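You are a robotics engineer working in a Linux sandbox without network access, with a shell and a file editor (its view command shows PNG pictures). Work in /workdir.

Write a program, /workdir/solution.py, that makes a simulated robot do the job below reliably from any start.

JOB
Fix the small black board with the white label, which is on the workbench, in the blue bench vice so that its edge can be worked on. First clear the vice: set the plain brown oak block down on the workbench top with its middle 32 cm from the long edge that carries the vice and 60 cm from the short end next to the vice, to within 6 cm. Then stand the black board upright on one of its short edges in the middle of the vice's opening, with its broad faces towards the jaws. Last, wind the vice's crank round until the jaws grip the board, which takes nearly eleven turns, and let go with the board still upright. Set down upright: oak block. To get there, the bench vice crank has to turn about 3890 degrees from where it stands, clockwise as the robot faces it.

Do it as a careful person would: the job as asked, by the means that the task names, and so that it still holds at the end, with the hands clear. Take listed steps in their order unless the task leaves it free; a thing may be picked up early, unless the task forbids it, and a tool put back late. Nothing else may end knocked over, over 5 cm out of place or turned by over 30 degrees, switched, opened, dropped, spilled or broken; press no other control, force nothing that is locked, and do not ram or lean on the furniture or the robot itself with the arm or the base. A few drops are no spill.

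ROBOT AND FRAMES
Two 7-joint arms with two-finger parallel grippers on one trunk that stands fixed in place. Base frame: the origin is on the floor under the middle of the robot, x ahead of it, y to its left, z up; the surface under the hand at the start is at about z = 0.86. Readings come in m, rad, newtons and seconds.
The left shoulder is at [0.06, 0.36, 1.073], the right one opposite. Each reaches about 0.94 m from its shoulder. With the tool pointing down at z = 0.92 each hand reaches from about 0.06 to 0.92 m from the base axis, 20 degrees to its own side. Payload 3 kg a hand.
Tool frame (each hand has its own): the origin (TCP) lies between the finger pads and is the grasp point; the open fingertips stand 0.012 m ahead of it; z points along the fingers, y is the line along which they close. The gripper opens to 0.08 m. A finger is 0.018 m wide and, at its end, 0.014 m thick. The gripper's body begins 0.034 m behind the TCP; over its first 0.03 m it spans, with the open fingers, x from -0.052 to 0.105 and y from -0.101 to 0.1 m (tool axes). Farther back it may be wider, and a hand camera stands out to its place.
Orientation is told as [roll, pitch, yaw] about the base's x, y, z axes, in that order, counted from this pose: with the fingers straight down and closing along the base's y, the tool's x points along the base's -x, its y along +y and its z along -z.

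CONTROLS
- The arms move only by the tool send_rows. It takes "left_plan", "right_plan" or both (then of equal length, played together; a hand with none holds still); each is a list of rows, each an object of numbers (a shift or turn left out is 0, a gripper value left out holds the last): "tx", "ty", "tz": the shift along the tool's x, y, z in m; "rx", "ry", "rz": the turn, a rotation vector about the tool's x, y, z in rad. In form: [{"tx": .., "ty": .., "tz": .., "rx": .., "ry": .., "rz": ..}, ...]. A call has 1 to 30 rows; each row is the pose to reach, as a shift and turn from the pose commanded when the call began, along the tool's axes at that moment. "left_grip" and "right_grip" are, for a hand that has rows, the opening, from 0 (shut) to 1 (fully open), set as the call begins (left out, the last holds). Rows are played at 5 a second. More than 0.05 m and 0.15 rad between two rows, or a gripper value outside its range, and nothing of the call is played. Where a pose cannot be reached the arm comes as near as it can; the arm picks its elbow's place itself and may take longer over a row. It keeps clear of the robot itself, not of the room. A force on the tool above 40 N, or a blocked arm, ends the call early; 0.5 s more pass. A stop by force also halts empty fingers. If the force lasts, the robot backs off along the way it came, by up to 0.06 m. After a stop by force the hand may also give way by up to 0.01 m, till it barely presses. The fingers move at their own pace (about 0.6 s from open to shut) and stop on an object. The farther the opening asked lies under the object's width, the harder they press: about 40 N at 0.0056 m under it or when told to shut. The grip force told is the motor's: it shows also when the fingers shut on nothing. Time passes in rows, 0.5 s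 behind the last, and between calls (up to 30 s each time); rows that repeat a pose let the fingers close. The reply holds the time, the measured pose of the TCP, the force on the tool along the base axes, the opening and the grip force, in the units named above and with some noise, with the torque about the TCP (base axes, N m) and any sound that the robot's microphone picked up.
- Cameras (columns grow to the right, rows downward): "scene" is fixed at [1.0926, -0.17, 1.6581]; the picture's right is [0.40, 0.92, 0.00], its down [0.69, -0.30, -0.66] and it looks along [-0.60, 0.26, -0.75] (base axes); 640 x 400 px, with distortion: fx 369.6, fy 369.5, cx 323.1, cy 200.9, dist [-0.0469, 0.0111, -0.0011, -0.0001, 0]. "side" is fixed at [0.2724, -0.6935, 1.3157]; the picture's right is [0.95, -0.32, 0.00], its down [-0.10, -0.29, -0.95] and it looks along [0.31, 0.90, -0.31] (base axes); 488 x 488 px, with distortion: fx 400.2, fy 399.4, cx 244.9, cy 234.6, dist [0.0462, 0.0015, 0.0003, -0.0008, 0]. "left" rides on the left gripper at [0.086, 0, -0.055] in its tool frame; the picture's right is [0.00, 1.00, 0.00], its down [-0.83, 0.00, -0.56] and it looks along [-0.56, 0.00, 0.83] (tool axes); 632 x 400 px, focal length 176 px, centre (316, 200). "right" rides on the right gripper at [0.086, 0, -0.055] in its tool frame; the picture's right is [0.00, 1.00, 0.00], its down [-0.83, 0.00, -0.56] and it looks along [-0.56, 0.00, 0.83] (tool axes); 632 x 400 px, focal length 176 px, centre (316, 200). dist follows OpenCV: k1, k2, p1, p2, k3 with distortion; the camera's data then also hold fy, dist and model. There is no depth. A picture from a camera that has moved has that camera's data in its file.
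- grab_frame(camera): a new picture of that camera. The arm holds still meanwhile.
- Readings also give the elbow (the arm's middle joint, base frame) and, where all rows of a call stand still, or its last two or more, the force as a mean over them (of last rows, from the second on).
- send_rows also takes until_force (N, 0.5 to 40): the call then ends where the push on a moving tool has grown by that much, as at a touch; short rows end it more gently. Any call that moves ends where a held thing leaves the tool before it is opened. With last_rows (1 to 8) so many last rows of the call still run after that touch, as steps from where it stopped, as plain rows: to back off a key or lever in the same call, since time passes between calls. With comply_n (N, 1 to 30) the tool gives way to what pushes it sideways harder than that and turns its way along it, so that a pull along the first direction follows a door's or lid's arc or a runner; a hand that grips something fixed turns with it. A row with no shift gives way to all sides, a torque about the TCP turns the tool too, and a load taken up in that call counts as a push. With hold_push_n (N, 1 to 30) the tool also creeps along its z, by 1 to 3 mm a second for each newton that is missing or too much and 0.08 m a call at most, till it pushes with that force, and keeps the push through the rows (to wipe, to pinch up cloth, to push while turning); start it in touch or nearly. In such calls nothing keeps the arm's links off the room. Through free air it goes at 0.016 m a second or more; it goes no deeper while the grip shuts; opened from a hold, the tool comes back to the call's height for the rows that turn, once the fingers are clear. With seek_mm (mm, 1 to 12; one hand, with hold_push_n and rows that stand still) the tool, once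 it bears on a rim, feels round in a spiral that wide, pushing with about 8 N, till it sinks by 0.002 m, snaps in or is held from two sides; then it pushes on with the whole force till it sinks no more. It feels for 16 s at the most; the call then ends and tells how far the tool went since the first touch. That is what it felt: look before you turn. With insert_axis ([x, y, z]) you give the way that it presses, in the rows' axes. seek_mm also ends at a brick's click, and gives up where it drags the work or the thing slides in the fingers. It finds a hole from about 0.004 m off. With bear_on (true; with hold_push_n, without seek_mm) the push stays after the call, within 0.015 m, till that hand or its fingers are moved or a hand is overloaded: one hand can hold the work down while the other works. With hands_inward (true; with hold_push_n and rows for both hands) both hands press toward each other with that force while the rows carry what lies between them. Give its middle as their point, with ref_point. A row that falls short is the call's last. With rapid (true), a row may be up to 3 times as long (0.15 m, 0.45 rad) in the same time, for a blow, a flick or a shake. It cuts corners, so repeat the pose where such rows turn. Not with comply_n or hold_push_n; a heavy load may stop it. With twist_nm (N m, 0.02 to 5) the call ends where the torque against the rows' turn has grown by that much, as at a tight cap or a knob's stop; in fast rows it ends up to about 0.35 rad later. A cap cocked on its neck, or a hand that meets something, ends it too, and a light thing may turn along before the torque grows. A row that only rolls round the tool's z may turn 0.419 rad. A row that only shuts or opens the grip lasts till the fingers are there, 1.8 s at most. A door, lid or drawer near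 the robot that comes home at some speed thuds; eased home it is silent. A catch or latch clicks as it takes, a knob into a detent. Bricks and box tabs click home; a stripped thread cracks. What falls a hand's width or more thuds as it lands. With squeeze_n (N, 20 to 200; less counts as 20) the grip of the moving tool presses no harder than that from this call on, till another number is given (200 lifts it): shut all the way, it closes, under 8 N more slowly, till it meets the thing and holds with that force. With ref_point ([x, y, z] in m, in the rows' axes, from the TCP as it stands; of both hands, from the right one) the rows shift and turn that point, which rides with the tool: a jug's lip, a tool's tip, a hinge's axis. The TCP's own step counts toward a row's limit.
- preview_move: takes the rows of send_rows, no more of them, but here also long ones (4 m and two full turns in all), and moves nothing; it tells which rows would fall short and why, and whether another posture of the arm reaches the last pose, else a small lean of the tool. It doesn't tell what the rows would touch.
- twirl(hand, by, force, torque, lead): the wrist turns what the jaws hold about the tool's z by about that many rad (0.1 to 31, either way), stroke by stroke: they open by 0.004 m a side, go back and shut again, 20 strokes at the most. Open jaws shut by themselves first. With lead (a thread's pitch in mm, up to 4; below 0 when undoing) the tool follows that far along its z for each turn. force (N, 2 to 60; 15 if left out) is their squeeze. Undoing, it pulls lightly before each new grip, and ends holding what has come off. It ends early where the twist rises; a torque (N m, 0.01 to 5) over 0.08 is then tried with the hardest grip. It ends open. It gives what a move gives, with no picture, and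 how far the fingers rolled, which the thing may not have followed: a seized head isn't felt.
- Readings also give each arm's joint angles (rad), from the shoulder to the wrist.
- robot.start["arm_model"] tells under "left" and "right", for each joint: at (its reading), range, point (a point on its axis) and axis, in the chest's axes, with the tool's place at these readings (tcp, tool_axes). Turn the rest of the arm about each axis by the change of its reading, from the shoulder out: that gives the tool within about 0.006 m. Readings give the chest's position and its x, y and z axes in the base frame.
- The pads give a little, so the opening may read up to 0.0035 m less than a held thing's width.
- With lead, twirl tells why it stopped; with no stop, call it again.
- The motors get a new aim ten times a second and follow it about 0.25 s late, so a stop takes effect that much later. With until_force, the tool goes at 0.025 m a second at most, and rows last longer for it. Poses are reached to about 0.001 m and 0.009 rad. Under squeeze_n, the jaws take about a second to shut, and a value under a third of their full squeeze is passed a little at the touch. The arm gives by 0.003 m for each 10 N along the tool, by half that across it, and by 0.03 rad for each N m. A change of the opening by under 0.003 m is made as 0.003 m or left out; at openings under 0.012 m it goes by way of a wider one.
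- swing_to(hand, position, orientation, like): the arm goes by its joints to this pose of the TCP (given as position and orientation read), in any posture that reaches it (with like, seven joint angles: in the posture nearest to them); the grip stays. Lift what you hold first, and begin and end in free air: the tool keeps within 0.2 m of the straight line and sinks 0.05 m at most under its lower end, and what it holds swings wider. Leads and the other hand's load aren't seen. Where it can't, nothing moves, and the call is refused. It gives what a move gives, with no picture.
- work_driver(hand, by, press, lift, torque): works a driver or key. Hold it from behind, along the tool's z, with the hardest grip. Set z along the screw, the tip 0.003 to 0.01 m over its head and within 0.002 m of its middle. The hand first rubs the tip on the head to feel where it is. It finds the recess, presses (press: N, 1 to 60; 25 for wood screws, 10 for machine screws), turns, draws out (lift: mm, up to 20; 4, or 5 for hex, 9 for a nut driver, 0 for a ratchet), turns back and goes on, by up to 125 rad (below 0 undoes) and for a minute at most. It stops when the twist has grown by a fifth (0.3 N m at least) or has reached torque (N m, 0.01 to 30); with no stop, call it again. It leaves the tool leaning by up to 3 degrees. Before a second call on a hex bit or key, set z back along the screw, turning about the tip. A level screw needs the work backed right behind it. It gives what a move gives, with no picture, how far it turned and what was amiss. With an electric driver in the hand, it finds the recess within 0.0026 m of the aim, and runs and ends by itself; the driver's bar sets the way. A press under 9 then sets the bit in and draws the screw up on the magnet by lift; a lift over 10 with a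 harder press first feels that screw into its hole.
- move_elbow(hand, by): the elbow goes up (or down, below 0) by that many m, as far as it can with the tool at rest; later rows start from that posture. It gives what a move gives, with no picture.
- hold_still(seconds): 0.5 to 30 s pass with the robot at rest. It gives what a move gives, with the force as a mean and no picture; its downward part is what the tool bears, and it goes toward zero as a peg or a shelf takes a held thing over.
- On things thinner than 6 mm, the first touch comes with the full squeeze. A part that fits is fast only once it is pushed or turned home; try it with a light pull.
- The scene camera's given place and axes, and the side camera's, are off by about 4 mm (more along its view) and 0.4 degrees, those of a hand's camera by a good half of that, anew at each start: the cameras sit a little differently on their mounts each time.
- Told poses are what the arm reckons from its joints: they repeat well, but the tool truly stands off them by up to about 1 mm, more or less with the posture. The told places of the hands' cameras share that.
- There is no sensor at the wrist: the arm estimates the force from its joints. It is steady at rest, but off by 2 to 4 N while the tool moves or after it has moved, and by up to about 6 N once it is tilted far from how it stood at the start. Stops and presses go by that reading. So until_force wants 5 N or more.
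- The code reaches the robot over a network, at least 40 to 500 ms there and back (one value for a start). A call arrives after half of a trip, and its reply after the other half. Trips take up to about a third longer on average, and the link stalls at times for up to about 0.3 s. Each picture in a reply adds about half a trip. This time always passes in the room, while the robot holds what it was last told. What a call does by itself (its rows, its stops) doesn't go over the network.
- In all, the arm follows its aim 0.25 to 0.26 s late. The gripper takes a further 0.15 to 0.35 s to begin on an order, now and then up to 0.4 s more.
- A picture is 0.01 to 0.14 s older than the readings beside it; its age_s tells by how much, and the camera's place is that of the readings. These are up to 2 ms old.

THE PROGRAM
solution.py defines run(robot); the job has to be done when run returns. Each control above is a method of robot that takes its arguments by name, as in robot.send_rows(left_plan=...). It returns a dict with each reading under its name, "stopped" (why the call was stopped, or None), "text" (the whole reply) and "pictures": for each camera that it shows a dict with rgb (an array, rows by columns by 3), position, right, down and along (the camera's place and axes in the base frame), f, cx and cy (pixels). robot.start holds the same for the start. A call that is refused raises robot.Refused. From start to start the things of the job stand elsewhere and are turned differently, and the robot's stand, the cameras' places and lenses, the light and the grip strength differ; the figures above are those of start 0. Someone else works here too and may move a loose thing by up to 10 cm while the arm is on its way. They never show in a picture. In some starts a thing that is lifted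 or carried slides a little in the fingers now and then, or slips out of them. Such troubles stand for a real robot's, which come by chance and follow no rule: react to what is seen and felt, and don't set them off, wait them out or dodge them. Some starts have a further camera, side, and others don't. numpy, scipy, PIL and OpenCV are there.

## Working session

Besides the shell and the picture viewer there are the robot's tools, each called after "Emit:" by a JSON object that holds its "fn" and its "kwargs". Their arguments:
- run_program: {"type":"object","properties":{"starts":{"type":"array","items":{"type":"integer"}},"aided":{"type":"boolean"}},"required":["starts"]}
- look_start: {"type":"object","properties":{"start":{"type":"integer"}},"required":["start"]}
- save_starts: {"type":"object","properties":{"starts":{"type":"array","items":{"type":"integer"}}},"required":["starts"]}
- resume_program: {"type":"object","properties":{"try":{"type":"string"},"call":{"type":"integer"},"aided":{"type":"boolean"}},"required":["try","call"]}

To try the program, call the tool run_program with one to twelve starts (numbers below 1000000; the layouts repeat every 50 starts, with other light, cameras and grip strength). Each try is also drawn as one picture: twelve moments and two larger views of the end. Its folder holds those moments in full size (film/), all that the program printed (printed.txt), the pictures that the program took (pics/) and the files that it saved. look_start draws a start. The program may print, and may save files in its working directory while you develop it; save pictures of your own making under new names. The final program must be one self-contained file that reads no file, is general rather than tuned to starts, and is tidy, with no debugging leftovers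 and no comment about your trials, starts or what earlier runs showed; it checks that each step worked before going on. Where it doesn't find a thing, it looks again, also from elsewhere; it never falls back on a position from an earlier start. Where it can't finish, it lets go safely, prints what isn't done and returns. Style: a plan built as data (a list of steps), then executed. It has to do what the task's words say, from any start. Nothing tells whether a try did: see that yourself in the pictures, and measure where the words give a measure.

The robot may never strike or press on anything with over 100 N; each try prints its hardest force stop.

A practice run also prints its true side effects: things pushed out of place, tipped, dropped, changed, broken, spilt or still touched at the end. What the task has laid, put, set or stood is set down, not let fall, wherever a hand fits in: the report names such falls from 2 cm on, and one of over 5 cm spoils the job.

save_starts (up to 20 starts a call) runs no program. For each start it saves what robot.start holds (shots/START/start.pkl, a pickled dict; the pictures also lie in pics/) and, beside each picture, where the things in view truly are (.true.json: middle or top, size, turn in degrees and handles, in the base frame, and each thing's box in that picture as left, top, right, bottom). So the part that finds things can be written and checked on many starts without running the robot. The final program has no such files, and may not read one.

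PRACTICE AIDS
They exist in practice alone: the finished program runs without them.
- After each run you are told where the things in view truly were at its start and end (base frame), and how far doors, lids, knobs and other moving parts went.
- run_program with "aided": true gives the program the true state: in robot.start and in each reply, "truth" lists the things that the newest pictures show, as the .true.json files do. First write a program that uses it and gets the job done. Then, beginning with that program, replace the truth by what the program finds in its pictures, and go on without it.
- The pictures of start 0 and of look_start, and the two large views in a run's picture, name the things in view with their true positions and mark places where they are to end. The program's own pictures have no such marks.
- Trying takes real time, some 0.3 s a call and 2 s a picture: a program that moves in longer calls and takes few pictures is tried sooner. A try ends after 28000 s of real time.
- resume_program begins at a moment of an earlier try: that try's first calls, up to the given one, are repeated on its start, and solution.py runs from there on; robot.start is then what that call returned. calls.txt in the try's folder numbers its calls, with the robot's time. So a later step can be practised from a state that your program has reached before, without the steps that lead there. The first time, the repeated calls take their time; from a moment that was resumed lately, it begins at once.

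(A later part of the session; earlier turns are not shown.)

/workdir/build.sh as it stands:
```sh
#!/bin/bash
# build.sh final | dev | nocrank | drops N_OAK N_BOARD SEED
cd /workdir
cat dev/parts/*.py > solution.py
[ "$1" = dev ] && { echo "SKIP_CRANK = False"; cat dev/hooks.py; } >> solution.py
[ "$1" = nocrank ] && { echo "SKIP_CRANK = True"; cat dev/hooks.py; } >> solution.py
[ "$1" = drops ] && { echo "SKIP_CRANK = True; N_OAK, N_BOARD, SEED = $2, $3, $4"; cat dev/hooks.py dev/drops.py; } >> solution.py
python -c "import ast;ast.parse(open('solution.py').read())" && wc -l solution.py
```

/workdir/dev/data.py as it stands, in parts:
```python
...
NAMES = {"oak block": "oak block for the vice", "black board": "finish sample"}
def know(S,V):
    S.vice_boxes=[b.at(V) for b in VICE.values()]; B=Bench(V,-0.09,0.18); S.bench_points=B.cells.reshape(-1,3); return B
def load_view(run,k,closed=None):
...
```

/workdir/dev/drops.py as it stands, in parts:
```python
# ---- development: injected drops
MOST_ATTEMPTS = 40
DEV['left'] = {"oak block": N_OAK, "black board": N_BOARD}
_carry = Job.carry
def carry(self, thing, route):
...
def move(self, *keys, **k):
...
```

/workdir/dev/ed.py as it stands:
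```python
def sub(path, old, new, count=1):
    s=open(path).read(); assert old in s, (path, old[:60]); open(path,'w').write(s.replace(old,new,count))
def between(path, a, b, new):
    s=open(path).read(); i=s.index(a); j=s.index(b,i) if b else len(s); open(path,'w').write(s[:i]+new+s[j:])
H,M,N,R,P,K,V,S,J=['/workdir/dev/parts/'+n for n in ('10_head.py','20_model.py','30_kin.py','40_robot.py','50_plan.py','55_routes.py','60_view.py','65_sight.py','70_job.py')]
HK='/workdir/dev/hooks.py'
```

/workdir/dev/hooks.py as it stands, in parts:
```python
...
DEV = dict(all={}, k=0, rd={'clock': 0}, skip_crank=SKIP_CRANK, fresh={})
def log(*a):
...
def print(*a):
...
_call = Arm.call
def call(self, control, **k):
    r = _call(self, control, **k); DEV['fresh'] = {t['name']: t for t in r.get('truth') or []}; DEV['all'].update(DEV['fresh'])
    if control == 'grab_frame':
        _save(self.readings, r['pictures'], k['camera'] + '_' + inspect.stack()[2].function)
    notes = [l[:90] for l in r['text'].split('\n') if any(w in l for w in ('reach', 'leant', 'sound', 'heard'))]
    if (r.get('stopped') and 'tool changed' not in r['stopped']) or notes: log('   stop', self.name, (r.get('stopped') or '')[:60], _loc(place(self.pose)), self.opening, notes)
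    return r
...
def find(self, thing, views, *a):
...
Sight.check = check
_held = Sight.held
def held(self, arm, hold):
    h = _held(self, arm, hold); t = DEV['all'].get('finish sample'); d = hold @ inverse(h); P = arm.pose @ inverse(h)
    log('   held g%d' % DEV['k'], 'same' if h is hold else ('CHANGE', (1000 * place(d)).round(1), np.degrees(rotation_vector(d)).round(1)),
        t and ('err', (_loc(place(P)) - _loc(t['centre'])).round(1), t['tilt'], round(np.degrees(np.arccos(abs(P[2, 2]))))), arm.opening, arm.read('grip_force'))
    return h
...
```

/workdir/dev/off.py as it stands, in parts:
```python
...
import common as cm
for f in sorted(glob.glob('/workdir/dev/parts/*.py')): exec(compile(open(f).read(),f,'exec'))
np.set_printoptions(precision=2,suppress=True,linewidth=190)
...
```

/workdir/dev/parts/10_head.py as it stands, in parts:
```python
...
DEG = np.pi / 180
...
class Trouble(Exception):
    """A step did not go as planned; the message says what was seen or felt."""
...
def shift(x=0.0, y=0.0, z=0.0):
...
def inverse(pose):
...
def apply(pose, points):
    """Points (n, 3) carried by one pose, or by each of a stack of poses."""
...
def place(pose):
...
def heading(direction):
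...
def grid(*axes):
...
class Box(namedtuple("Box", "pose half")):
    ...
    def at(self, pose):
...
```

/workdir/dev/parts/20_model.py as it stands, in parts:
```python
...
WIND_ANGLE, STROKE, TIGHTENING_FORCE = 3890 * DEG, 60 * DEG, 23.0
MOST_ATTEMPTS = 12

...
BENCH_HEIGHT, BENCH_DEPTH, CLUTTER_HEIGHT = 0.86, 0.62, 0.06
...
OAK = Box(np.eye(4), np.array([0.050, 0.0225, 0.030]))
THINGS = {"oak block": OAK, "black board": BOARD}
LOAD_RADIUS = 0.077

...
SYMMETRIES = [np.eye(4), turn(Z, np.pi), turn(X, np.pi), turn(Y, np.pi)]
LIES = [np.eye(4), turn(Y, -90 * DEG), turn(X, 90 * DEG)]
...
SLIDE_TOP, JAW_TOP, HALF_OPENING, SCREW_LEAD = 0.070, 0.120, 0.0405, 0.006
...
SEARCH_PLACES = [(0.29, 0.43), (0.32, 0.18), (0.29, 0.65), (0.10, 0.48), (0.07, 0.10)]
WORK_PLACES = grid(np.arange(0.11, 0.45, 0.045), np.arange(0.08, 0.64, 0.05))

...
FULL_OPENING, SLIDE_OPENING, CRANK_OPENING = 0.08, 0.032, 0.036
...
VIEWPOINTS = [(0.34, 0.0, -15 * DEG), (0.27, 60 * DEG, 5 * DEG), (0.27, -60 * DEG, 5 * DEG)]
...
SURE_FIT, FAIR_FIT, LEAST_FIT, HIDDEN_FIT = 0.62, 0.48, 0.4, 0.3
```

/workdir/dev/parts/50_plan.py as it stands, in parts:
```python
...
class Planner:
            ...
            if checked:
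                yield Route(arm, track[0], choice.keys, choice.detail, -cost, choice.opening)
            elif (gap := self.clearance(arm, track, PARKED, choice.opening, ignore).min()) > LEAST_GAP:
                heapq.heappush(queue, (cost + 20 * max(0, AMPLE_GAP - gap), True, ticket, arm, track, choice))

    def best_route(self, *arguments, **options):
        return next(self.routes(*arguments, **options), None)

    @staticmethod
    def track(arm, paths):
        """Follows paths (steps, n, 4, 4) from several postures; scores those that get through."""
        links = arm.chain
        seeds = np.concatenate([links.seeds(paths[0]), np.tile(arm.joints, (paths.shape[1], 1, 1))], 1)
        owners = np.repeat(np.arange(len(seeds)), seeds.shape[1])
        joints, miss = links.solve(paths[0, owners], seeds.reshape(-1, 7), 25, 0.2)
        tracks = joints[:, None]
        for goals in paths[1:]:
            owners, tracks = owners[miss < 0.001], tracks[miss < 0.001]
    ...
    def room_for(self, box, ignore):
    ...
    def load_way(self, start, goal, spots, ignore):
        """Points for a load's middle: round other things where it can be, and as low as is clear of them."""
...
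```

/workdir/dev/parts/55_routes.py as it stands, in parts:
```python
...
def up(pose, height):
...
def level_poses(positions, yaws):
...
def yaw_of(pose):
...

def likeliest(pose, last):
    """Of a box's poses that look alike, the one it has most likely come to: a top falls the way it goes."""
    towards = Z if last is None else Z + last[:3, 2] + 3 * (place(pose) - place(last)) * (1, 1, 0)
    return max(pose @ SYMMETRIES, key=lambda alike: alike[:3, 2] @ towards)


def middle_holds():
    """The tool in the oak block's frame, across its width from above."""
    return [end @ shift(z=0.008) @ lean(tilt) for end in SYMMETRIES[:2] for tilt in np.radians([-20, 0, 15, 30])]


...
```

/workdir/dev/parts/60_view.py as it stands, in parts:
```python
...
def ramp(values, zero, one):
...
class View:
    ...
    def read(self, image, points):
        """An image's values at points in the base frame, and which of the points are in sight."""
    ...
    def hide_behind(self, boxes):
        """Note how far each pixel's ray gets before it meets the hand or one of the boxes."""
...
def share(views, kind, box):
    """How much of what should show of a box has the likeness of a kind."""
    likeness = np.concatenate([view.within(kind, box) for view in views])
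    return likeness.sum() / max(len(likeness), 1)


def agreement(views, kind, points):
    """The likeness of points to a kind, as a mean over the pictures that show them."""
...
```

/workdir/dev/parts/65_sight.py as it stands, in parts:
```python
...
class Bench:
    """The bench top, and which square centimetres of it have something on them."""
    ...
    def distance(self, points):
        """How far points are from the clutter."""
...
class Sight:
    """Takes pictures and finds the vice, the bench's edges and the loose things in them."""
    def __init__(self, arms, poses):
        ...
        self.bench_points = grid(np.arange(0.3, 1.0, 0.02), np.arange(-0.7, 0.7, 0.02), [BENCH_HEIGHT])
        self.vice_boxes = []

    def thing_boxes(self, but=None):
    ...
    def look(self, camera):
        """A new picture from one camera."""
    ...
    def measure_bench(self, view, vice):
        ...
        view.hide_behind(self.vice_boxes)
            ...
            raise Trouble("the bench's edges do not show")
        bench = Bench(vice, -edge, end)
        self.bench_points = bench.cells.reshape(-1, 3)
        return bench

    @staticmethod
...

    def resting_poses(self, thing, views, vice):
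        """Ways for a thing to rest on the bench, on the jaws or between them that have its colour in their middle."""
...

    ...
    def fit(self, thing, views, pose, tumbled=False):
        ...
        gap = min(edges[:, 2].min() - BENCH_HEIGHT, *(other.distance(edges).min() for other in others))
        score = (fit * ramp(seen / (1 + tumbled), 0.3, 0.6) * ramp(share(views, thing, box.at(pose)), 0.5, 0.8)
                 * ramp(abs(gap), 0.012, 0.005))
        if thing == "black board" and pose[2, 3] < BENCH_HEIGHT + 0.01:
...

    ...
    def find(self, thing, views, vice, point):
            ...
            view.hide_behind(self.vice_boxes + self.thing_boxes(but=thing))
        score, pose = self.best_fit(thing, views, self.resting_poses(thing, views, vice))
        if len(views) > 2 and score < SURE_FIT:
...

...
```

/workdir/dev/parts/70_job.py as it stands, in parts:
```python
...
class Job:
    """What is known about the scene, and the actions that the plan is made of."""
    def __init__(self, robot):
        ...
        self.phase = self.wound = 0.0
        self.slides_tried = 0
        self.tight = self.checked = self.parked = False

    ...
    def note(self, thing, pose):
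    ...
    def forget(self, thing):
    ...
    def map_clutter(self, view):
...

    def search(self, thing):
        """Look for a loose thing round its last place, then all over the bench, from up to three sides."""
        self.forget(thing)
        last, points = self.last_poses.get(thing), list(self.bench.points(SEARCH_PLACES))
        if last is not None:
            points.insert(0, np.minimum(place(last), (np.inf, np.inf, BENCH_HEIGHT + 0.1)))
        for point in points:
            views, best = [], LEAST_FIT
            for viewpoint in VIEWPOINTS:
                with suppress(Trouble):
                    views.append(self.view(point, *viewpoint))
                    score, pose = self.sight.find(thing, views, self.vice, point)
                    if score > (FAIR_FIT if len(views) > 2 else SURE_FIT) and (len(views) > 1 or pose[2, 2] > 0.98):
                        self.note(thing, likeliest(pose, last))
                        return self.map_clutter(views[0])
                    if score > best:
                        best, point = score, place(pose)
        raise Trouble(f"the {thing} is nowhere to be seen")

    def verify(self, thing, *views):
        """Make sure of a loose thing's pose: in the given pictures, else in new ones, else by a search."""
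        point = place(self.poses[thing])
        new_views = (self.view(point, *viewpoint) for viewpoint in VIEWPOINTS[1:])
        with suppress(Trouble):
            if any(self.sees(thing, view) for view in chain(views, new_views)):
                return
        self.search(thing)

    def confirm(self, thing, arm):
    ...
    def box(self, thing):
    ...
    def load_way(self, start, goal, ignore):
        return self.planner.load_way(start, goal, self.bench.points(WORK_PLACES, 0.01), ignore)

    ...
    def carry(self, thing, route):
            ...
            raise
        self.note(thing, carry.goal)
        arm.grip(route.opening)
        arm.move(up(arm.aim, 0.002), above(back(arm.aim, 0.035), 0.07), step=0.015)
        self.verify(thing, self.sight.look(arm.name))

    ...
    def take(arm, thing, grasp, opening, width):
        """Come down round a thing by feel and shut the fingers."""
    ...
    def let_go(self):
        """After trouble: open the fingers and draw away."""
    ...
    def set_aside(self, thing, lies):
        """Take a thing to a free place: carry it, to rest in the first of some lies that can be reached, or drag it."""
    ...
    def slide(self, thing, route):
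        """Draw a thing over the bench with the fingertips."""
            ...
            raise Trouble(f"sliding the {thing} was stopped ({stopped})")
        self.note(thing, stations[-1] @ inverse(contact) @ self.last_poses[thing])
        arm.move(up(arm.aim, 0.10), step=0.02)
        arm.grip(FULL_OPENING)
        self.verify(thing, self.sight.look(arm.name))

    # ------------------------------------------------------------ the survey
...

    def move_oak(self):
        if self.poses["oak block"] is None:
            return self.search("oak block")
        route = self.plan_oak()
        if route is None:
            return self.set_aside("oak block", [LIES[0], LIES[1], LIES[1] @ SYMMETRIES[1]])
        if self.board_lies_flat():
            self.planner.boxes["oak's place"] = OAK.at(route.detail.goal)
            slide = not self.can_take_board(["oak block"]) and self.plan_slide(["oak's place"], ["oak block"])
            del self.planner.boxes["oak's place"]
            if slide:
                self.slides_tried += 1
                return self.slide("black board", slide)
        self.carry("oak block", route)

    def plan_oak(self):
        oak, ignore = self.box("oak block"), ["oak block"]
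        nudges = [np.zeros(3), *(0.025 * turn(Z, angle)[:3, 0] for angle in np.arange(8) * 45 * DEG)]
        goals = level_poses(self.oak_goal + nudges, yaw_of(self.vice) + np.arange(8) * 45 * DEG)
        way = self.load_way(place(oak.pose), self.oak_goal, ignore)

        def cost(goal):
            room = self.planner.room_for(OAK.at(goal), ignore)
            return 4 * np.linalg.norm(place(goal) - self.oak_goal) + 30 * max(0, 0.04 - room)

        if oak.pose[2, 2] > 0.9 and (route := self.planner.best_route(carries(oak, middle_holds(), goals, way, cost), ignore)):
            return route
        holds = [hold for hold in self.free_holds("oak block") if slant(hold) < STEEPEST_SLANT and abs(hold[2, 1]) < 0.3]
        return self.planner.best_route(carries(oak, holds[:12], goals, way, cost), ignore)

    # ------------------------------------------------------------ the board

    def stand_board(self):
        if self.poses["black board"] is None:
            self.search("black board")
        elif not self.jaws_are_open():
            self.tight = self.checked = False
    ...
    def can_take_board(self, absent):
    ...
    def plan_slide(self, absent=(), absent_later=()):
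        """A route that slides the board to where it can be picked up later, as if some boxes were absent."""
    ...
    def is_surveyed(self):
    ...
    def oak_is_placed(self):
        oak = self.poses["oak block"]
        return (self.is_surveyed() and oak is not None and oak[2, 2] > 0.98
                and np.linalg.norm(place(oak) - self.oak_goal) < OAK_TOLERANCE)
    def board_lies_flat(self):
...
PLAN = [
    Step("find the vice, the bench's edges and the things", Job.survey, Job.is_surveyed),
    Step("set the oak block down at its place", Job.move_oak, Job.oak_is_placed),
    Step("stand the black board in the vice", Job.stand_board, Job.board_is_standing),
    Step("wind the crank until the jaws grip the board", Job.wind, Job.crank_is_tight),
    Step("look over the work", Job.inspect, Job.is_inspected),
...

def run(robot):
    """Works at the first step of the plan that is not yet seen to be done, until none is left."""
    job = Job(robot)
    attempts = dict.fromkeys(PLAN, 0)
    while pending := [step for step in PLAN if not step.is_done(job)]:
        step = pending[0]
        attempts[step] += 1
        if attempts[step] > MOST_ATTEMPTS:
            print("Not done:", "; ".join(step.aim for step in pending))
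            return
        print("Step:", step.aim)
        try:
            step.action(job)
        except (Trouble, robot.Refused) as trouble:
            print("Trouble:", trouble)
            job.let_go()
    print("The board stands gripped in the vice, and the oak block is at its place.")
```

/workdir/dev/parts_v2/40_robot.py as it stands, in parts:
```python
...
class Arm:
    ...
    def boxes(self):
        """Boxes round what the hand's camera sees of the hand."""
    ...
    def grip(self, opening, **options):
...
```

View /workdir/v/a.png

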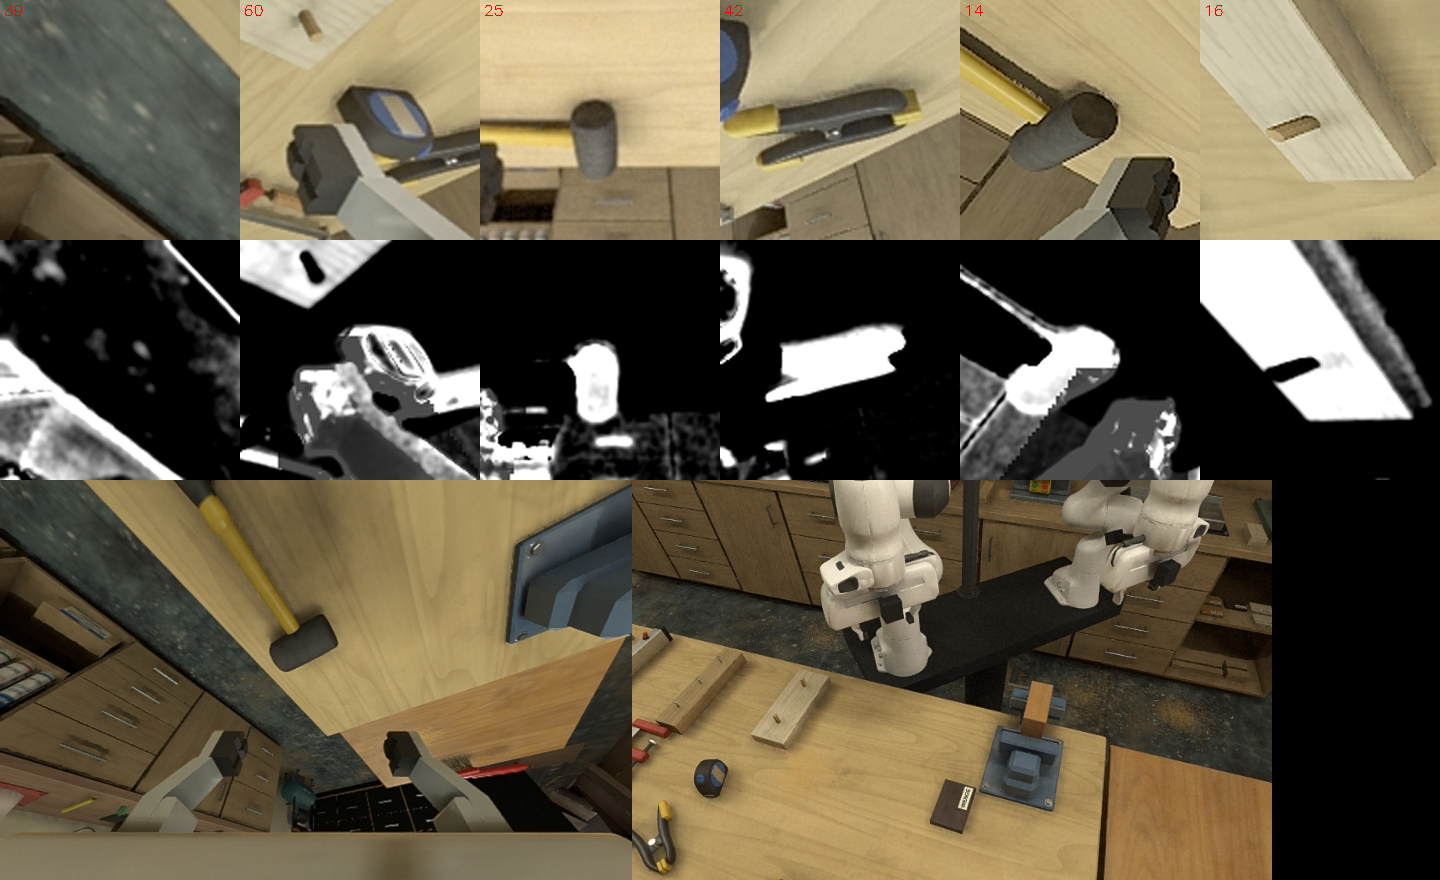

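```bash
cd /workdir && cp -r dev/parts dev/parts_v3 && python - <<'E'
import sys; sys.path.insert(0,'dev')
from ed import *
sub(H,"MOST_ATTEMPTS = 12","MOST_ACTIONS, MOST_SETBACKS = 60, 3")
sub(M,'''WORK_PLACES =''','''SEARCH_RADIUS = 0.36
WORK_PLACES =''')
sub(V,'''    return likeness.sum() / max(len(likeness), 1)''','''    return ramp(likeness, 0.15, 0.55).sum() / max(len(likeness), 1)''')
sub(S,'''        self.vice_boxes = []
''','''        self.vice_boxes, self.bench = [], None
''')
sub(S,'''        bench = Bench(vice, -edge, end)
        self.bench_points = bench.cells.reshape(-1, 3)
        return bench
''','''        self.bench = Bench(vice, -edge, end)
        self.bench_points = self.bench.cells.reshape(-1, 3)
        return self.bench
''')
between(S,'''    def resting_poses''','''    @staticmethod
    def tumbled''','''    def resting_poses(self, thing, views, vice, point):
        """Ways to rest near a point, on the bench, on the jaws or between them, that have a thing's colour."""
        steps, poses = np.arange(-0.07, 0.075, 0.01), []
        surfaces = [self.bench_points, apply(vice, grid(steps, steps, [JAW_TOP])),
                    apply(vice, grid(steps[4:-4], steps[2:-2], [SLIDE_TOP]))]
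        for surface, lie in product(surfaces, LIES):
            spots = surface + Z * (np.abs(lie[2, :3]) @ THINGS[thing].half)
            likely = agreement(views, thing, spots[:, None] + grid(*[(-0.007, 0.007)] * 3)).mean(1) > 0.45
            near = np.linalg.norm(spots - point, axis=1) < SEARCH_RADIUS
            poses.append(level_poses(spots[likely & near], np.radians(np.arange(0, 180, 12))) @ lie)
        return np.concatenate(poses)

''')
sub(S,'''ramp(share(views, thing, box.at(pose)), 0.5, 0.8)
                 * ramp(abs(gap), 0.012, 0.005))''','''ramp(share(views, thing, box.at(pose)), 0.5, 0.8)
                 * ramp(abs(gap), 0.012, 0.005) * (0.7 + 0.3 * ramp(self.bench.distance(place(pose)[None])[0], 0, 0.03)))''')
sub(S,"self.resting_poses(thing, views, vice))","self.resting_poses(thing, views, vice, point))")
sub(S,'''    def held(self''','''    def top_grain(self, view, oak):
        """Above zero if the oak block's upper face shows its top's unbroken line of grain; zero if it shows badly."""
        view.hide_behind(self.vice_boxes + self.thing_boxes(but="oak block"))
        along, across = np.arange(-0.044, 0.045, 0.002), np.arange(-0.018, 0.0185, 0.001)
        face = apply(oak, grid(along, across, [OAK.half[2]])).reshape(len(along), -1, 3)
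        light, seen = view.read(np.log(view.rgb.mean(2) + 6), face)
        eye = place(inverse(oak) @ view.camera) - OAK.half[2] * Z
        darkness = ndimage.uniform_filter((light[:, :-10] + light[:, 10:]) / 2 - light[:, 5:-5], (9, 2))
        return darkness.min(0).max() - GRAIN_DARKNESS if seen.all() and eye[2] > 0.45 * np.linalg.norm(eye) else 0.0

    def held(self''')
sub(M,"LOAD_RADIUS = 0.077","LOAD_RADIUS, GRAIN_DARKNESS = 0.077, 0.005")
between(K,"def likeliest","def middle_holds",'')
sub(J,'''        self.slides_tried = 0
''','''        self.searched, self.laid, self.slides_tried = set(), set(), 0
''')
between(J,"    def search(self","    def verify",'''    def search(self, thing):
        """Look for a loose thing round its last place, then all over the bench, from up to three sides."""
        self.forget(thing)
        self.searched.add(thing)
        points = list(self.bench.points(SEARCH_PLACES))
        if thing in self.last_poses:
            points.insert(0, np.minimum(place(self.last_poses[thing]), (np.inf, np.inf, BENCH_HEIGHT + 0.1)))
        for point in points:
            views, best = [], LEAST_FIT
            for viewpoint in VIEWPOINTS:
                with suppress(Trouble):
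                    views.append(self.view(point, *viewpoint))
                    score, pose = self.sight.find(thing, views, self.vice, point)
                    if score > LEAST_FIT and score > self.needed_score(thing, pose, len(views)):
                        self.note(thing, max(pose @ SYMMETRIES, key=lambda alike: alike[2, 2]))
                        return self.map_clutter(views[0])
                    if score > best:
                        best, point = score, place(pose)
        raise Trouble(f"the {thing} is nowhere to be seen")

    def needed_score(self, thing, pose, pictures):
        """One picture will do for a thing that lies free on its base, and one that may lean on something takes three."""
        if pictures > 2:
            return FAIR_FIT
        lies_free = self.planner.room_for(THINGS[thing].at(pose), [thing, "clutter"]) > 0
        return SURE_FIT if lies_free and (pictures > 1 or pose[2, 2] > 0.98) else np.inf

''')
sub(J,'''        return self.planner.load_way(start, goal, self.bench.points(WORK_PLACES, 0.01), ignore)''',
'''        """A way for a load that makes no detour by the bench's edge."""
        return self.planner.load_way(start, goal, self.bench.points(WORK_PLACES[WORK_PLACES[:, 0] > 0.18], 0.01), ignore)''')
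sub(J,'''        self.forget(thing)
        self.take(arm''','''        self.forget(thing)
        self.laid.discard(thing)
        self.take(arm''')
sub(J,'''        self.note(thing, carry.goal)
''','''        self.note(thing, carry.goal)
        self.laid.add(thing)
''')
sub(J,'''        self.note(thing, stations[-1] @ inverse(contact) @ self.last_poses[thing])
        arm.move(up(arm.aim, 0.10), step=0.02)
        arm.grip(FULL_OPENING)
        self.verify(thing, self.sight.look(arm.name))
''','''        self.note(thing, stations[-1] @ inverse(contact) @ self.last_poses[thing])
        self.forget(thing)
        arm.move(up(arm.aim, 0.10), step=0.02)
        self.search(thing)
''')
between(J,"    def move_oak","    def plan_oak",'''    def move_oak(self):
        if self.poses["oak block"] is None:
            self.search("oak block")
        elif not (route := self.plan_oak()):
            self.set_aside("oak block", [LIES[0], LIES[1], LIES[1] @ SYMMETRIES[1]])
        elif slide := self.plan_making_way(route.detail.goal):
            self.slides_tried += 1
            self.slide("black board", slide)
        else:
            self.carry("oak block", route)
        if "oak block" in self.searched:
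            self.tell_top()

    def tell_top(self):
        """The oak block may have tumbled: look at the faces that may be its top."""
        alike, grains = self.poses["oak block"] @ SYMMETRIES[::2], [0.0, 0.0]
        for index, oak in enumerate(alike):
            if oak[2, 2] > -0.5:
                side, tilt = (0.0, -15 * DEG) if oak[2, 2] > 0.9 else (heading(-oak[:3, 2]) - yaw_of(self.vice), 25 * DEG)
                with suppress(Trouble):
                    view = self.view(place(oak @ shift(z=OAK.half[2])), 0.21, side, tilt)
                    grains[index] = self.sight.top_grain(view, oak)
        self.note("oak block", alike[np.argmax(grains)])

    def plan_making_way(self, goal):
        """A route that slides the board away, if the oak block at its goal would keep the hands from it."""
        if not self.board_lies_flat():
            return None
        self.planner.boxes["oak's place"] = OAK.at(goal)
        route = None if self.can_take_board(["oak block"]) else self.plan_slide(["oak's place"], ["oak block"])
        del self.planner.boxes["oak's place"]
        return route

''')
sub(J,'''        return (self.is_surveyed() and oak is not None and oak[2, 2] > 0.98''','''        return ("oak block" in self.laid and oak is not None and oak[2, 2] > 0.98''')
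sub(J,'''        if self.poses["black board"] is None:
            return False
''','''        if self.poses["black board"] is None or "black board" not in self.laid:
            return False
''')
between(J,"def run(robot)",None,'''def run(robot):
    """Works at the first step of the plan that is not yet seen to be done, until none is left."""
    job, setbacks = Job(robot), 0
    for actions in count():
        pending = [step for step in PLAN if not step.is_done(job)]
        if not pending:
            return print("The board stands gripped in the vice, and the oak block is at its place.")
        if actions == MOST_ACTIONS or setbacks == MOST_SETBACKS:
            return print("Not done:", "; ".join(step.aim for step in pending))
        print("Step:", pending[0].aim)
        try:
            pending[0].action(job)
            setbacks = 0
        except (Trouble, robot.Refused) as trouble:
            print("Trouble:", trouble)
            job.let_go()
            setbacks += 1
''')
sub('dev/drops.py',"MOST_ATTEMPTS = 40\n","")
sub(HK,'''    r = _call(self, control, **k); DEV''','''    if DEV['k'] > 90 or any(t['centre'][2] < 0.8 for n, t in DEV['all'].items() if n in NAMES.values()): log('CAP'); raise SystemError('cap')
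    r = _call(self, control, **k); DEV''')
sub(HK,"_held = Sight.held",'''_tg = Sight.top_grain
def top_grain(self, view, oak):
    g = _tg(self, view, oak); log('   grain g%d' % DEV['k'], '%.0f' % (1000 * g), 'up', oak[2, 2].round(1), 'tilt', DEV['all'][NAMES['oak block']]['tilt']); return g
Sight.top_grain = top_grain
_held = Sight.held''')
sub('dev/data.py',"S.bench_points=B.cells.reshape(-1,3); return B","S.bench_points=B.cells.reshape(-1,3); S.bench=B; return B")
E
./build.sh dev; time python dev/t_odd.py 2>/dev/null; cat dev/t_check.py | head -30
```

```text
1642 solution.py
012_start20 (19, 20, 21) 0.67 e3 t90 | 0.60 e1 t90 | 0.61 e2 t90
012_start20 (31, 32, 33) 0.60 e149 t90 | 0.41 e2 t90 | 0.38 e3 t90
012_start20 (34, 35, 36) 0.73 e8 t90 | 0.56 e1 t90 | 0.60 e1 t90
012_start21 (22,) 0.82 e12 t0
012_start21 (22, 23, 24) 0.82 e12 t0 | 0.49 e12 t0 | 0.68 e2 t14
012_start21 (38, 39) 0.65 e1 t0 | 0.74 e707 t0
012_start21 (53, 54, 55) 0.72 e1 t0 | 0.64 e1 t0 | 0.67 e1 t2
012_start21 (56,) 0.79 e0 t0
012_start21 (58, 59, 60) 0.65 e1 t0 | 0.69 e1 tnan | 0.64 e710 t0
012_start21 (77, 78, 79) 0.71 e1 t0 | 0.63 e1 t0 | 0.67 e0 t0
012_start21 (83, 84, 85) 0.79 e1 t90 | 0.70 e1 t90 | 0.65 e1 t90
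011_start6 (11, 12) 0.70 e1 t90 | 0.64 e1 t90
011_start6 (13, 14, 15) 0.66 e1 t90 | 0.52 e0 t90 | 0.52 e0 t90
011_start6 (16, 17, 18) 0.39 e501 t0 | 0.31 e1 t90 | 0.27 e321 t0
011_start6 (19, 20, 21) 0.64 e1 t90 | 0.57 e0 t90 | 0.61 e1 t90
import sys; sys.path.insert(0,'dev')
from data import *
rng=np.random.default_rng(0); rows=[]
for run in sys.argv[1:]:
    for k,tag,S,v,p,T,V,fresh in replay(run.split('/')[-1]):
        for t in THINGS:
            P=S.poses[t]
            if P is None or NAMES[t] not in fresh or np.linalg.norm(place(P)-place(v.camera))>0.42: continue
            if t=='black board' and 0.02<P[2,3]-0.86 and abs(P[2,3]-0.98)>0.003: continue
            v.hide_behind(S.vice_boxes+S.thing_boxes(t)); seen=v.match(Outline([THINGS[t]],0.005),P[None],t,0.001)[1,0]
            if seen<0.6: continue
            sc,Q=S.fit(t,[v],P@shift(*(P[:3,:3].T@np.r_[rng.normal(size=2)*0.003,0]))); e=err(V,Q)-err(V,P)
            bad=max((s for s,R in (S.fit(t,[v],shift(*0.05*turn(Z,a)[:3,0])@P) for a in rng.uniform(0,6.3,3)) if apart(R,P)[0]>0.008),default=0)
            rows.append((t[:3]+('V' if P[2,3]>0.95 else 'B'),run[-9:],k,tag,sc,share([v],t,THINGS[t].at(P)),np.linalg.norm(e[:3]),bad,np.linalg.norm(place(P)-place(v.camera))))
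pickle.dump(rows,open(f'v/rows_{len(sys.argv)}_{sys.argv[1][-5:]}.pkl','wb'))
for kind in sorted({r[0] for r in rows}):
    R=[r for r in rows if r[0]==kind]; a=np.array([r[4:] for r in R])
    print(kind,len(R),'score',np.percentile(a[:,0],[0,5,25,50]),'share',np.percentile(a[:,1],[0,5,50]),'err',np.percentile(a[:,2],[50,90,100]),'bad',np.percentile(a[:,3],[90,97,100]))
    print('    low:',[(r[1],r[2],r[3][-7:],round(r[4],2),round(r[8],2)) for r in sorted(R,key=lambda r:r[4])[:5]])Traceback (most recent call last):
  File "<stdin>", line 3, in <module>
  File "/workdir/dev/ed.py", line 2, in sub
    s=open(path).read(); assert old in s, (path, old[:60]); open(path,'w').write(s.replace(old,new,count))
                                ^^^^^^^^
AssertionError: ('/workdir/dev/parts/10_head.py', 'MOST_ATTEMPTS = 12')

real	1m23.776s
user	1m51.379s
sys	0m1.483s
```

```bash
cd /workdir && cat > dev/ed.py <<'E'
import glob
FILES=sorted(glob.glob('/workdir/dev/parts/*.py'))+['/workdir/dev/hooks.py','/workdir/dev/drops.py','/workdir/dev/data.py']
def _where(text):
    hits=[f for f in FILES if text in open(f).read()]
    if not hits: print('!! MISSING',repr(text[:70]))
    return hits[:1]
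def sub(old,new,count=1):
    for f in _where(old):
        s=open(f).read(); open(f,'w').write(s.replace(old,new,count))
def between(a,b,new):
    for f in _where(a):
        s=open(f).read(); i=s.index(a); j=s.index(b,i) if b else len(s); open(f,'w').write(s[:i]+new+s[j:])
E
cat > /tmp/e.py <<'E'
import sys; sys.path.insert(0,'dev')
from ed import *
sub("MOST_ATTEMPTS = 12","MOST_ACTIONS, MOST_SETBACKS = 60, 3")
sub('''WORK_PLACES =''','''SEARCH_RADIUS = 0.36
WORK_PLACES =''')
sub('''    return likeness.sum() / max(len(likeness), 1)''','''    return ramp(likeness, 0.15, 0.55).sum() / max(len(likeness), 1)''')
sub('''        self.vice_boxes = []
''','''        self.vice_boxes, self.bench = [], None
''')
sub('''        bench = Bench(vice, -edge, end)
        self.bench_points = bench.cells.reshape(-1, 3)
        return bench
''','''        self.bench = Bench(vice, -edge, end)
        self.bench_points = self.bench.cells.reshape(-1, 3)
        return self.bench
''')
between('''    def resting_poses''','''    @staticmethod
    def tumbled''','''    def resting_poses(self, thing, views, vice, point):
        """Ways to rest near a point, on the bench, on the jaws or between them, that have a thing's colour."""
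        steps, poses = np.arange(-0.07, 0.075, 0.01), []
        surfaces = [self.bench_points, apply(vice, grid(steps, steps, [JAW_TOP])),
                    apply(vice, grid(steps[4:-4], steps[2:-2], [SLIDE_TOP]))]
        for surface, lie in product(surfaces, LIES):
            spots = surface + Z * (np.abs(lie[2, :3]) @ THINGS[thing].half)
            likely = agreement(views, thing, spots[:, None] + grid(*[(-0.007, 0.007)] * 3)).mean(1) > 0.45
            near = np.linalg.norm(spots - point, axis=1) < SEARCH_RADIUS
            poses.append(level_poses(spots[likely & near], np.radians(np.arange(0, 180, 12))) @ lie)
        return np.concatenate(poses)

''')
sub('''* ramp(abs(gap), 0.012, 0.005))''','''* ramp(abs(gap), 0.012, 0.005) * (0.7 + 0.3 * ramp(self.bench.distance(place(pose)[None])[0], 0, 0.03)))''')
sub("self.resting_poses(thing, views, vice))","self.resting_poses(thing, views, vice, point))")
sub('''    def held(self''','''    def top_grain(self, view, oak):
        """Above zero if the oak block's upper face shows its top's unbroken line of grain; zero if it shows badly."""
        view.hide_behind(self.vice_boxes + self.thing_boxes(but="oak block"))
        along, across = np.arange(-0.044, 0.045, 0.002), np.arange(-0.018, 0.0185, 0.001)
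        face = apply(oak, grid(along, across, [OAK.half[2]])).reshape(len(along), -1, 3)
        light, seen = view.read(np.log(view.rgb.mean(2) + 6), face)
        eye = place(inverse(oak) @ view.camera) - OAK.half[2] * Z
        darkness = ndimage.uniform_filter((light[:, :-10] + light[:, 10:]) / 2 - light[:, 5:-5], (9, 2))
        return darkness.min(0).max() - GRAIN_DARKNESS if seen.all() and eye[2] > 0.45 * np.linalg.norm(eye) else 0.0

    def held(self''')
sub("LOAD_RADIUS = 0.077","LOAD_RADIUS, GRAIN_DARKNESS = 0.077, 0.005")
between("def likeliest","def middle_holds",'')
sub('''        self.slides_tried = 0
''','''        self.searched, self.laid, self.slides_tried = set(), set(), 0
''')
between("    def search(self","    def verify",'''    def search(self, thing):
        """Look for a loose thing round its last place, then all over the bench, from up to three sides."""
        self.forget(thing)
        self.searched.add(thing)
        points = list(self.bench.points(SEARCH_PLACES))
        if thing in self.last_poses:
            points.insert(0, np.minimum(place(self.last_poses[thing]), (np.inf, np.inf, BENCH_HEIGHT + 0.1)))
        for point in points:
            views, best = [], LEAST_FIT
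            for viewpoint in VIEWPOINTS:
                with suppress(Trouble):
                    views.append(self.view(point, *viewpoint))
                    score, pose = self.sight.find(thing, views, self.vice, point)
                    if score > LEAST_FIT and score > self.needed_score(thing, pose, len(views)):
                        self.note(thing, max(pose @ SYMMETRIES, key=lambda alike: alike[2, 2]))
                        return self.map_clutter(views[0])
                    if score > best:
                        best, point = score, place(pose)
        raise Trouble(f"the {thing} is nowhere to be seen")

    def needed_score(self, thing, pose, pictures):
        """One picture will do for a thing that lies free on its base, and one that may lean on something takes three."""
        if pictures > 2:
            return FAIR_FIT
        lies_free = self.planner.room_for(THINGS[thing].at(pose), [thing, "clutter"]) > 0
        return SURE_FIT if lies_free and (pictures > 1 or pose[2, 2] > 0.98) else np.inf

''')
sub('''        return self.planner.load_way(start, goal, self.bench.points(WORK_PLACES, 0.01), ignore)''',
'''        """A way for a load that makes no detour by the bench's edge."""
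        return self.planner.load_way(start, goal, self.bench.points(WORK_PLACES[WORK_PLACES[:, 0] > 0.18], 0.01), ignore)''')
sub('''        self.forget(thing)
        self.take(arm''','''        self.forget(thing)
        self.laid.discard(thing)
        self.take(arm''')
sub('''        self.note(thing, carry.goal)
''','''        self.note(thing, carry.goal)
        self.laid.add(thing)
''')
sub('''        arm.move(up(arm.aim, 0.10), step=0.02)
        arm.grip(FULL_OPENING)
        self.verify(thing, self.sight.look(arm.name))
''','''        self.forget(thing)
        arm.move(up(arm.aim, 0.10), step=0.02)
        self.search(thing)
''')
between("    def move_oak","    def plan_oak",'''    def move_oak(self):
        if self.poses["oak block"] is None:
            self.search("oak block")
        elif not (route := self.plan_oak()):
            self.set_aside("oak block", [LIES[0], LIES[1], LIES[1] @ SYMMETRIES[1]])
        elif slide := self.plan_making_way(route.detail.goal):
            self.slides_tried += 1
            self.slide("black board", slide)
        else:
            self.carry("oak block", route)
        if "oak block" in self.searched:
            self.tell_top()

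    def tell_top(self):
        """The oak block may have tumbled: look at the faces that may be its top."""
        alike, grains = self.poses["oak block"] @ SYMMETRIES[::2], [0.0, 0.0]
        for index, oak in enumerate(alike):
            if oak[2, 2] > -0.5:
                side, tilt = (0.0, -15 * DEG) if oak[2, 2] > 0.9 else (heading(-oak[:3, 2]) - yaw_of(self.vice), 25 * DEG)
                with suppress(Trouble):
                    view = self.view(place(oak @ shift(z=OAK.half[2])), 0.21, side, tilt)
                    grains[index] = self.sight.top_grain(view, oak)
        self.note("oak block", alike[np.argmax(grains)])

    def plan_making_way(self, goal):
        """A route that slides the board away, if the oak block at its goal would keep the hands from it."""
        if not self.board_lies_flat():
            return None
        self.planner.boxes["oak's place"] = OAK.at(goal)
        route = None if self.can_take_board(["oak block"]) else self.plan_slide(["oak's place"], ["oak block"])
        del self.planner.boxes["oak's place"]
        return route

''')
sub('''        return (self.is_surveyed() and oak is not None and oak[2, 2] > 0.98''','''        return ("oak block" in self.laid and oak is not None and oak[2, 2] > 0.98''')
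sub('''        if self.poses["black board"] is None:
            return False
''','''        if self.poses["black board"] is None or "black board" not in self.laid:
            return False
''')
between("def run(robot)",None,'''def run(robot):
    """Works at the first step of the plan that is not yet seen to be done, until none is left."""
    job, setbacks = Job(robot), 0
    for actions in count():
        pending = [step for step in PLAN if not step.is_done(job)]
        if not pending:
            return print("The board stands gripped in the vice, and the oak block is at its place.")
        if actions == MOST_ACTIONS or setbacks == MOST_SETBACKS:
            return print("Not done:", "; ".join(step.aim for step in pending))
        print("Step:", pending[0].aim)
        try:
            pending[0].action(job)
            setbacks = 0
        except (Trouble, robot.Refused) as trouble:
            print("Trouble:", trouble)
            job.let_go()
            setbacks += 1
''')
sub("MOST_ATTEMPTS = 40\n","")
sub('''    r = _call(self, control, **k); DEV''','''    if DEV['k'] > 90 or any(t['centre'][2] < 0.8 for n, t in DEV['all'].items() if n in NAMES.values()): log('CAP'); raise SystemError('cap')
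    r = _call(self, control, **k); DEV''')
sub("_held = Sight.held",'''_tg = Sight.top_grain
def top_grain(self, view, oak):
    g = _tg(self, view, oak); log('   grain g%d' % DEV['k'], '%.0f' % (1000 * g), 'up', oak[2, 2].round(1), 'tilt', DEV['all'][NAMES['oak block']]['tilt']); return g
Sight.top_grain = top_grain
_held = Sight.held''')
sub("S.bench_points=B.cells.reshape(-1,3); return B","S.bench_points=B.cells.reshape(-1,3); S.bench=B; return B")
E
python /tmp/e.py; ./build.sh dev; (python dev/t_odd.py 2>/dev/null > /tmp/odd.txt &  python dev/t_check.py runs/011* runs/010* > /tmp/chk.txt 2>&1; wait); cat /tmp/odd.txt /tmp/chk.txt
```

```text
1682 solution.py
012_start20 (19, 20, 21) 0.67 e3 t90 | 0.60 e1 t90 | 0.60 e1 t90
012_start20 (31, 32, 33) 0.60 e149 t90 | 0.43 e2 t90 | 0.46 e3 t90
012_start20 (34, 35, 36) 0.73 e8 t90 | 0.56 e1 t90 | 0.60 e1 t90
012_start21 (22,) 0.82 e12 t0
012_start21 (22, 23, 24) 0.82 e12 t0 | 0.58 e292 t90 | 0.68 e2 t14
012_start21 (38, 39) 0.65 e1 t0 | 0.65 e1 t0
012_start21 (53, 54, 55) 0.72 e1 t0 | 0.64 e1 t0 | 0.64 e1 t0
012_start21 (56,) 0.79 e0 t0
012_start21 (58, 59, 60) 0.65 e1 t0 | 0.69 e1 tnan | 0.69 e1 tnan
012_start21 (77, 78, 79) 0.71 e1 t0 | 0.63 e1 t0 | 0.67 e0 t0
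012_start21 (83, 84, 85) 0.79 e1 t90 | 0.70 e1 t90 | 0.65 e1 t90
011_start6 (11, 12) 0.70 e1 t90 | 0.64 e1 t90
011_start6 (13, 14, 15) 0.66 e1 t90 | 0.56 e0 t90 | 0.56 e0 t90
011_start6 (16, 17, 18) 0.46 e2 t90 | 0.50 e1 t90 | 0.30 e298 t90
011_start6 (19, 20, 21) 0.64 e1 t90 | 0.57 e0 t90 | 0.61 e1 t90
blaB 80 score [0.56 0.61 0.68 0.71] share [0.87 0.95 0.99] err [1.05 2.31 7.03] bad [0.43 0.45 0.49]
    low: [('10_start4', 7, 'confirm', np.float64(0.56), np.float64(0.16)), ('1_start11', 15, 'confirm', np.float64(0.56), np.float64(0.17)), ('1_start16', 6, 'confirm', np.float64(0.56), np.float64(0.17)), ('0_start13', 8, 'confirm', np.float64(0.6), np.float64(0.15)), ('1_start12', 6, 'confirm', np.float64(0.61), np.float64(0.17))]
blaV 14 score [0.45 0.56 0.65 0.69] share [0.8  0.84 0.92] err [1.91 4.96 5.55] bad [0.38 0.46 0.48]
    low: [('10_start5', 10, 't_carry', np.float64(0.45), np.float64(0.17)), ('0_start13', 10, 't_carry', np.float64(0.62), np.float64(0.16)), ('10_start5', 11, 'ft_view', np.float64(0.63), np.float64(0.21)), ('1_start23', 14, 't_carry', np.float64(0.64), np.float64(0.15)), ('1_start11', 17, 't_carry', np.float64(0.67), np.float64(0.15))]
oakB 21 score [0.59 0.61 0.65 0.72] share [0.99 0.99 1.  ] err [1.29 2.29 3.12] bad [0.39 0.46 0.51]
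    low: [('0_start13', 15, 'ht_view', np.float64(0.59), np.float64(0.3)), ('10_start4', 17, 'ht_view', np.float64(0.61), np.float64(0.3)), ('1_start12', 5, 't_carry', np.float64(0.61), np.float64(0.16)), ('10_start4', 6, 't_carry', np.float64(0.62), np.float64(0.18)), ('10_start5', 16, 'ht_view', np.float64(0.62), np.float64(0.3))]
oakV 57 score [0.44 0.47 0.6  0.65] share [0.88 0.91 0.98] err [1.6  5.93 8.25] bad [0.39 0.46 0.57]
    low: [('0_start23', 29, 'ht_view', np.float64(0.44), np.float64(0.18)), ('0_start23', 7, 'ht_view', np.float64(0.44), np.float64(0.18)), ('0_start23', 18, 'ht_view', np.float64(0.44), np.float64(0.18)), ('1_start15', 4, 'confirm', np.float64(0.48), np.float64(0.16)), ('0_start13', 5, 'confirm', np.float64(0.48), np.float64(0.15))]
```

```bash
cd /workdir && ./build.sh dev
```

```text
1682 solution.py
```

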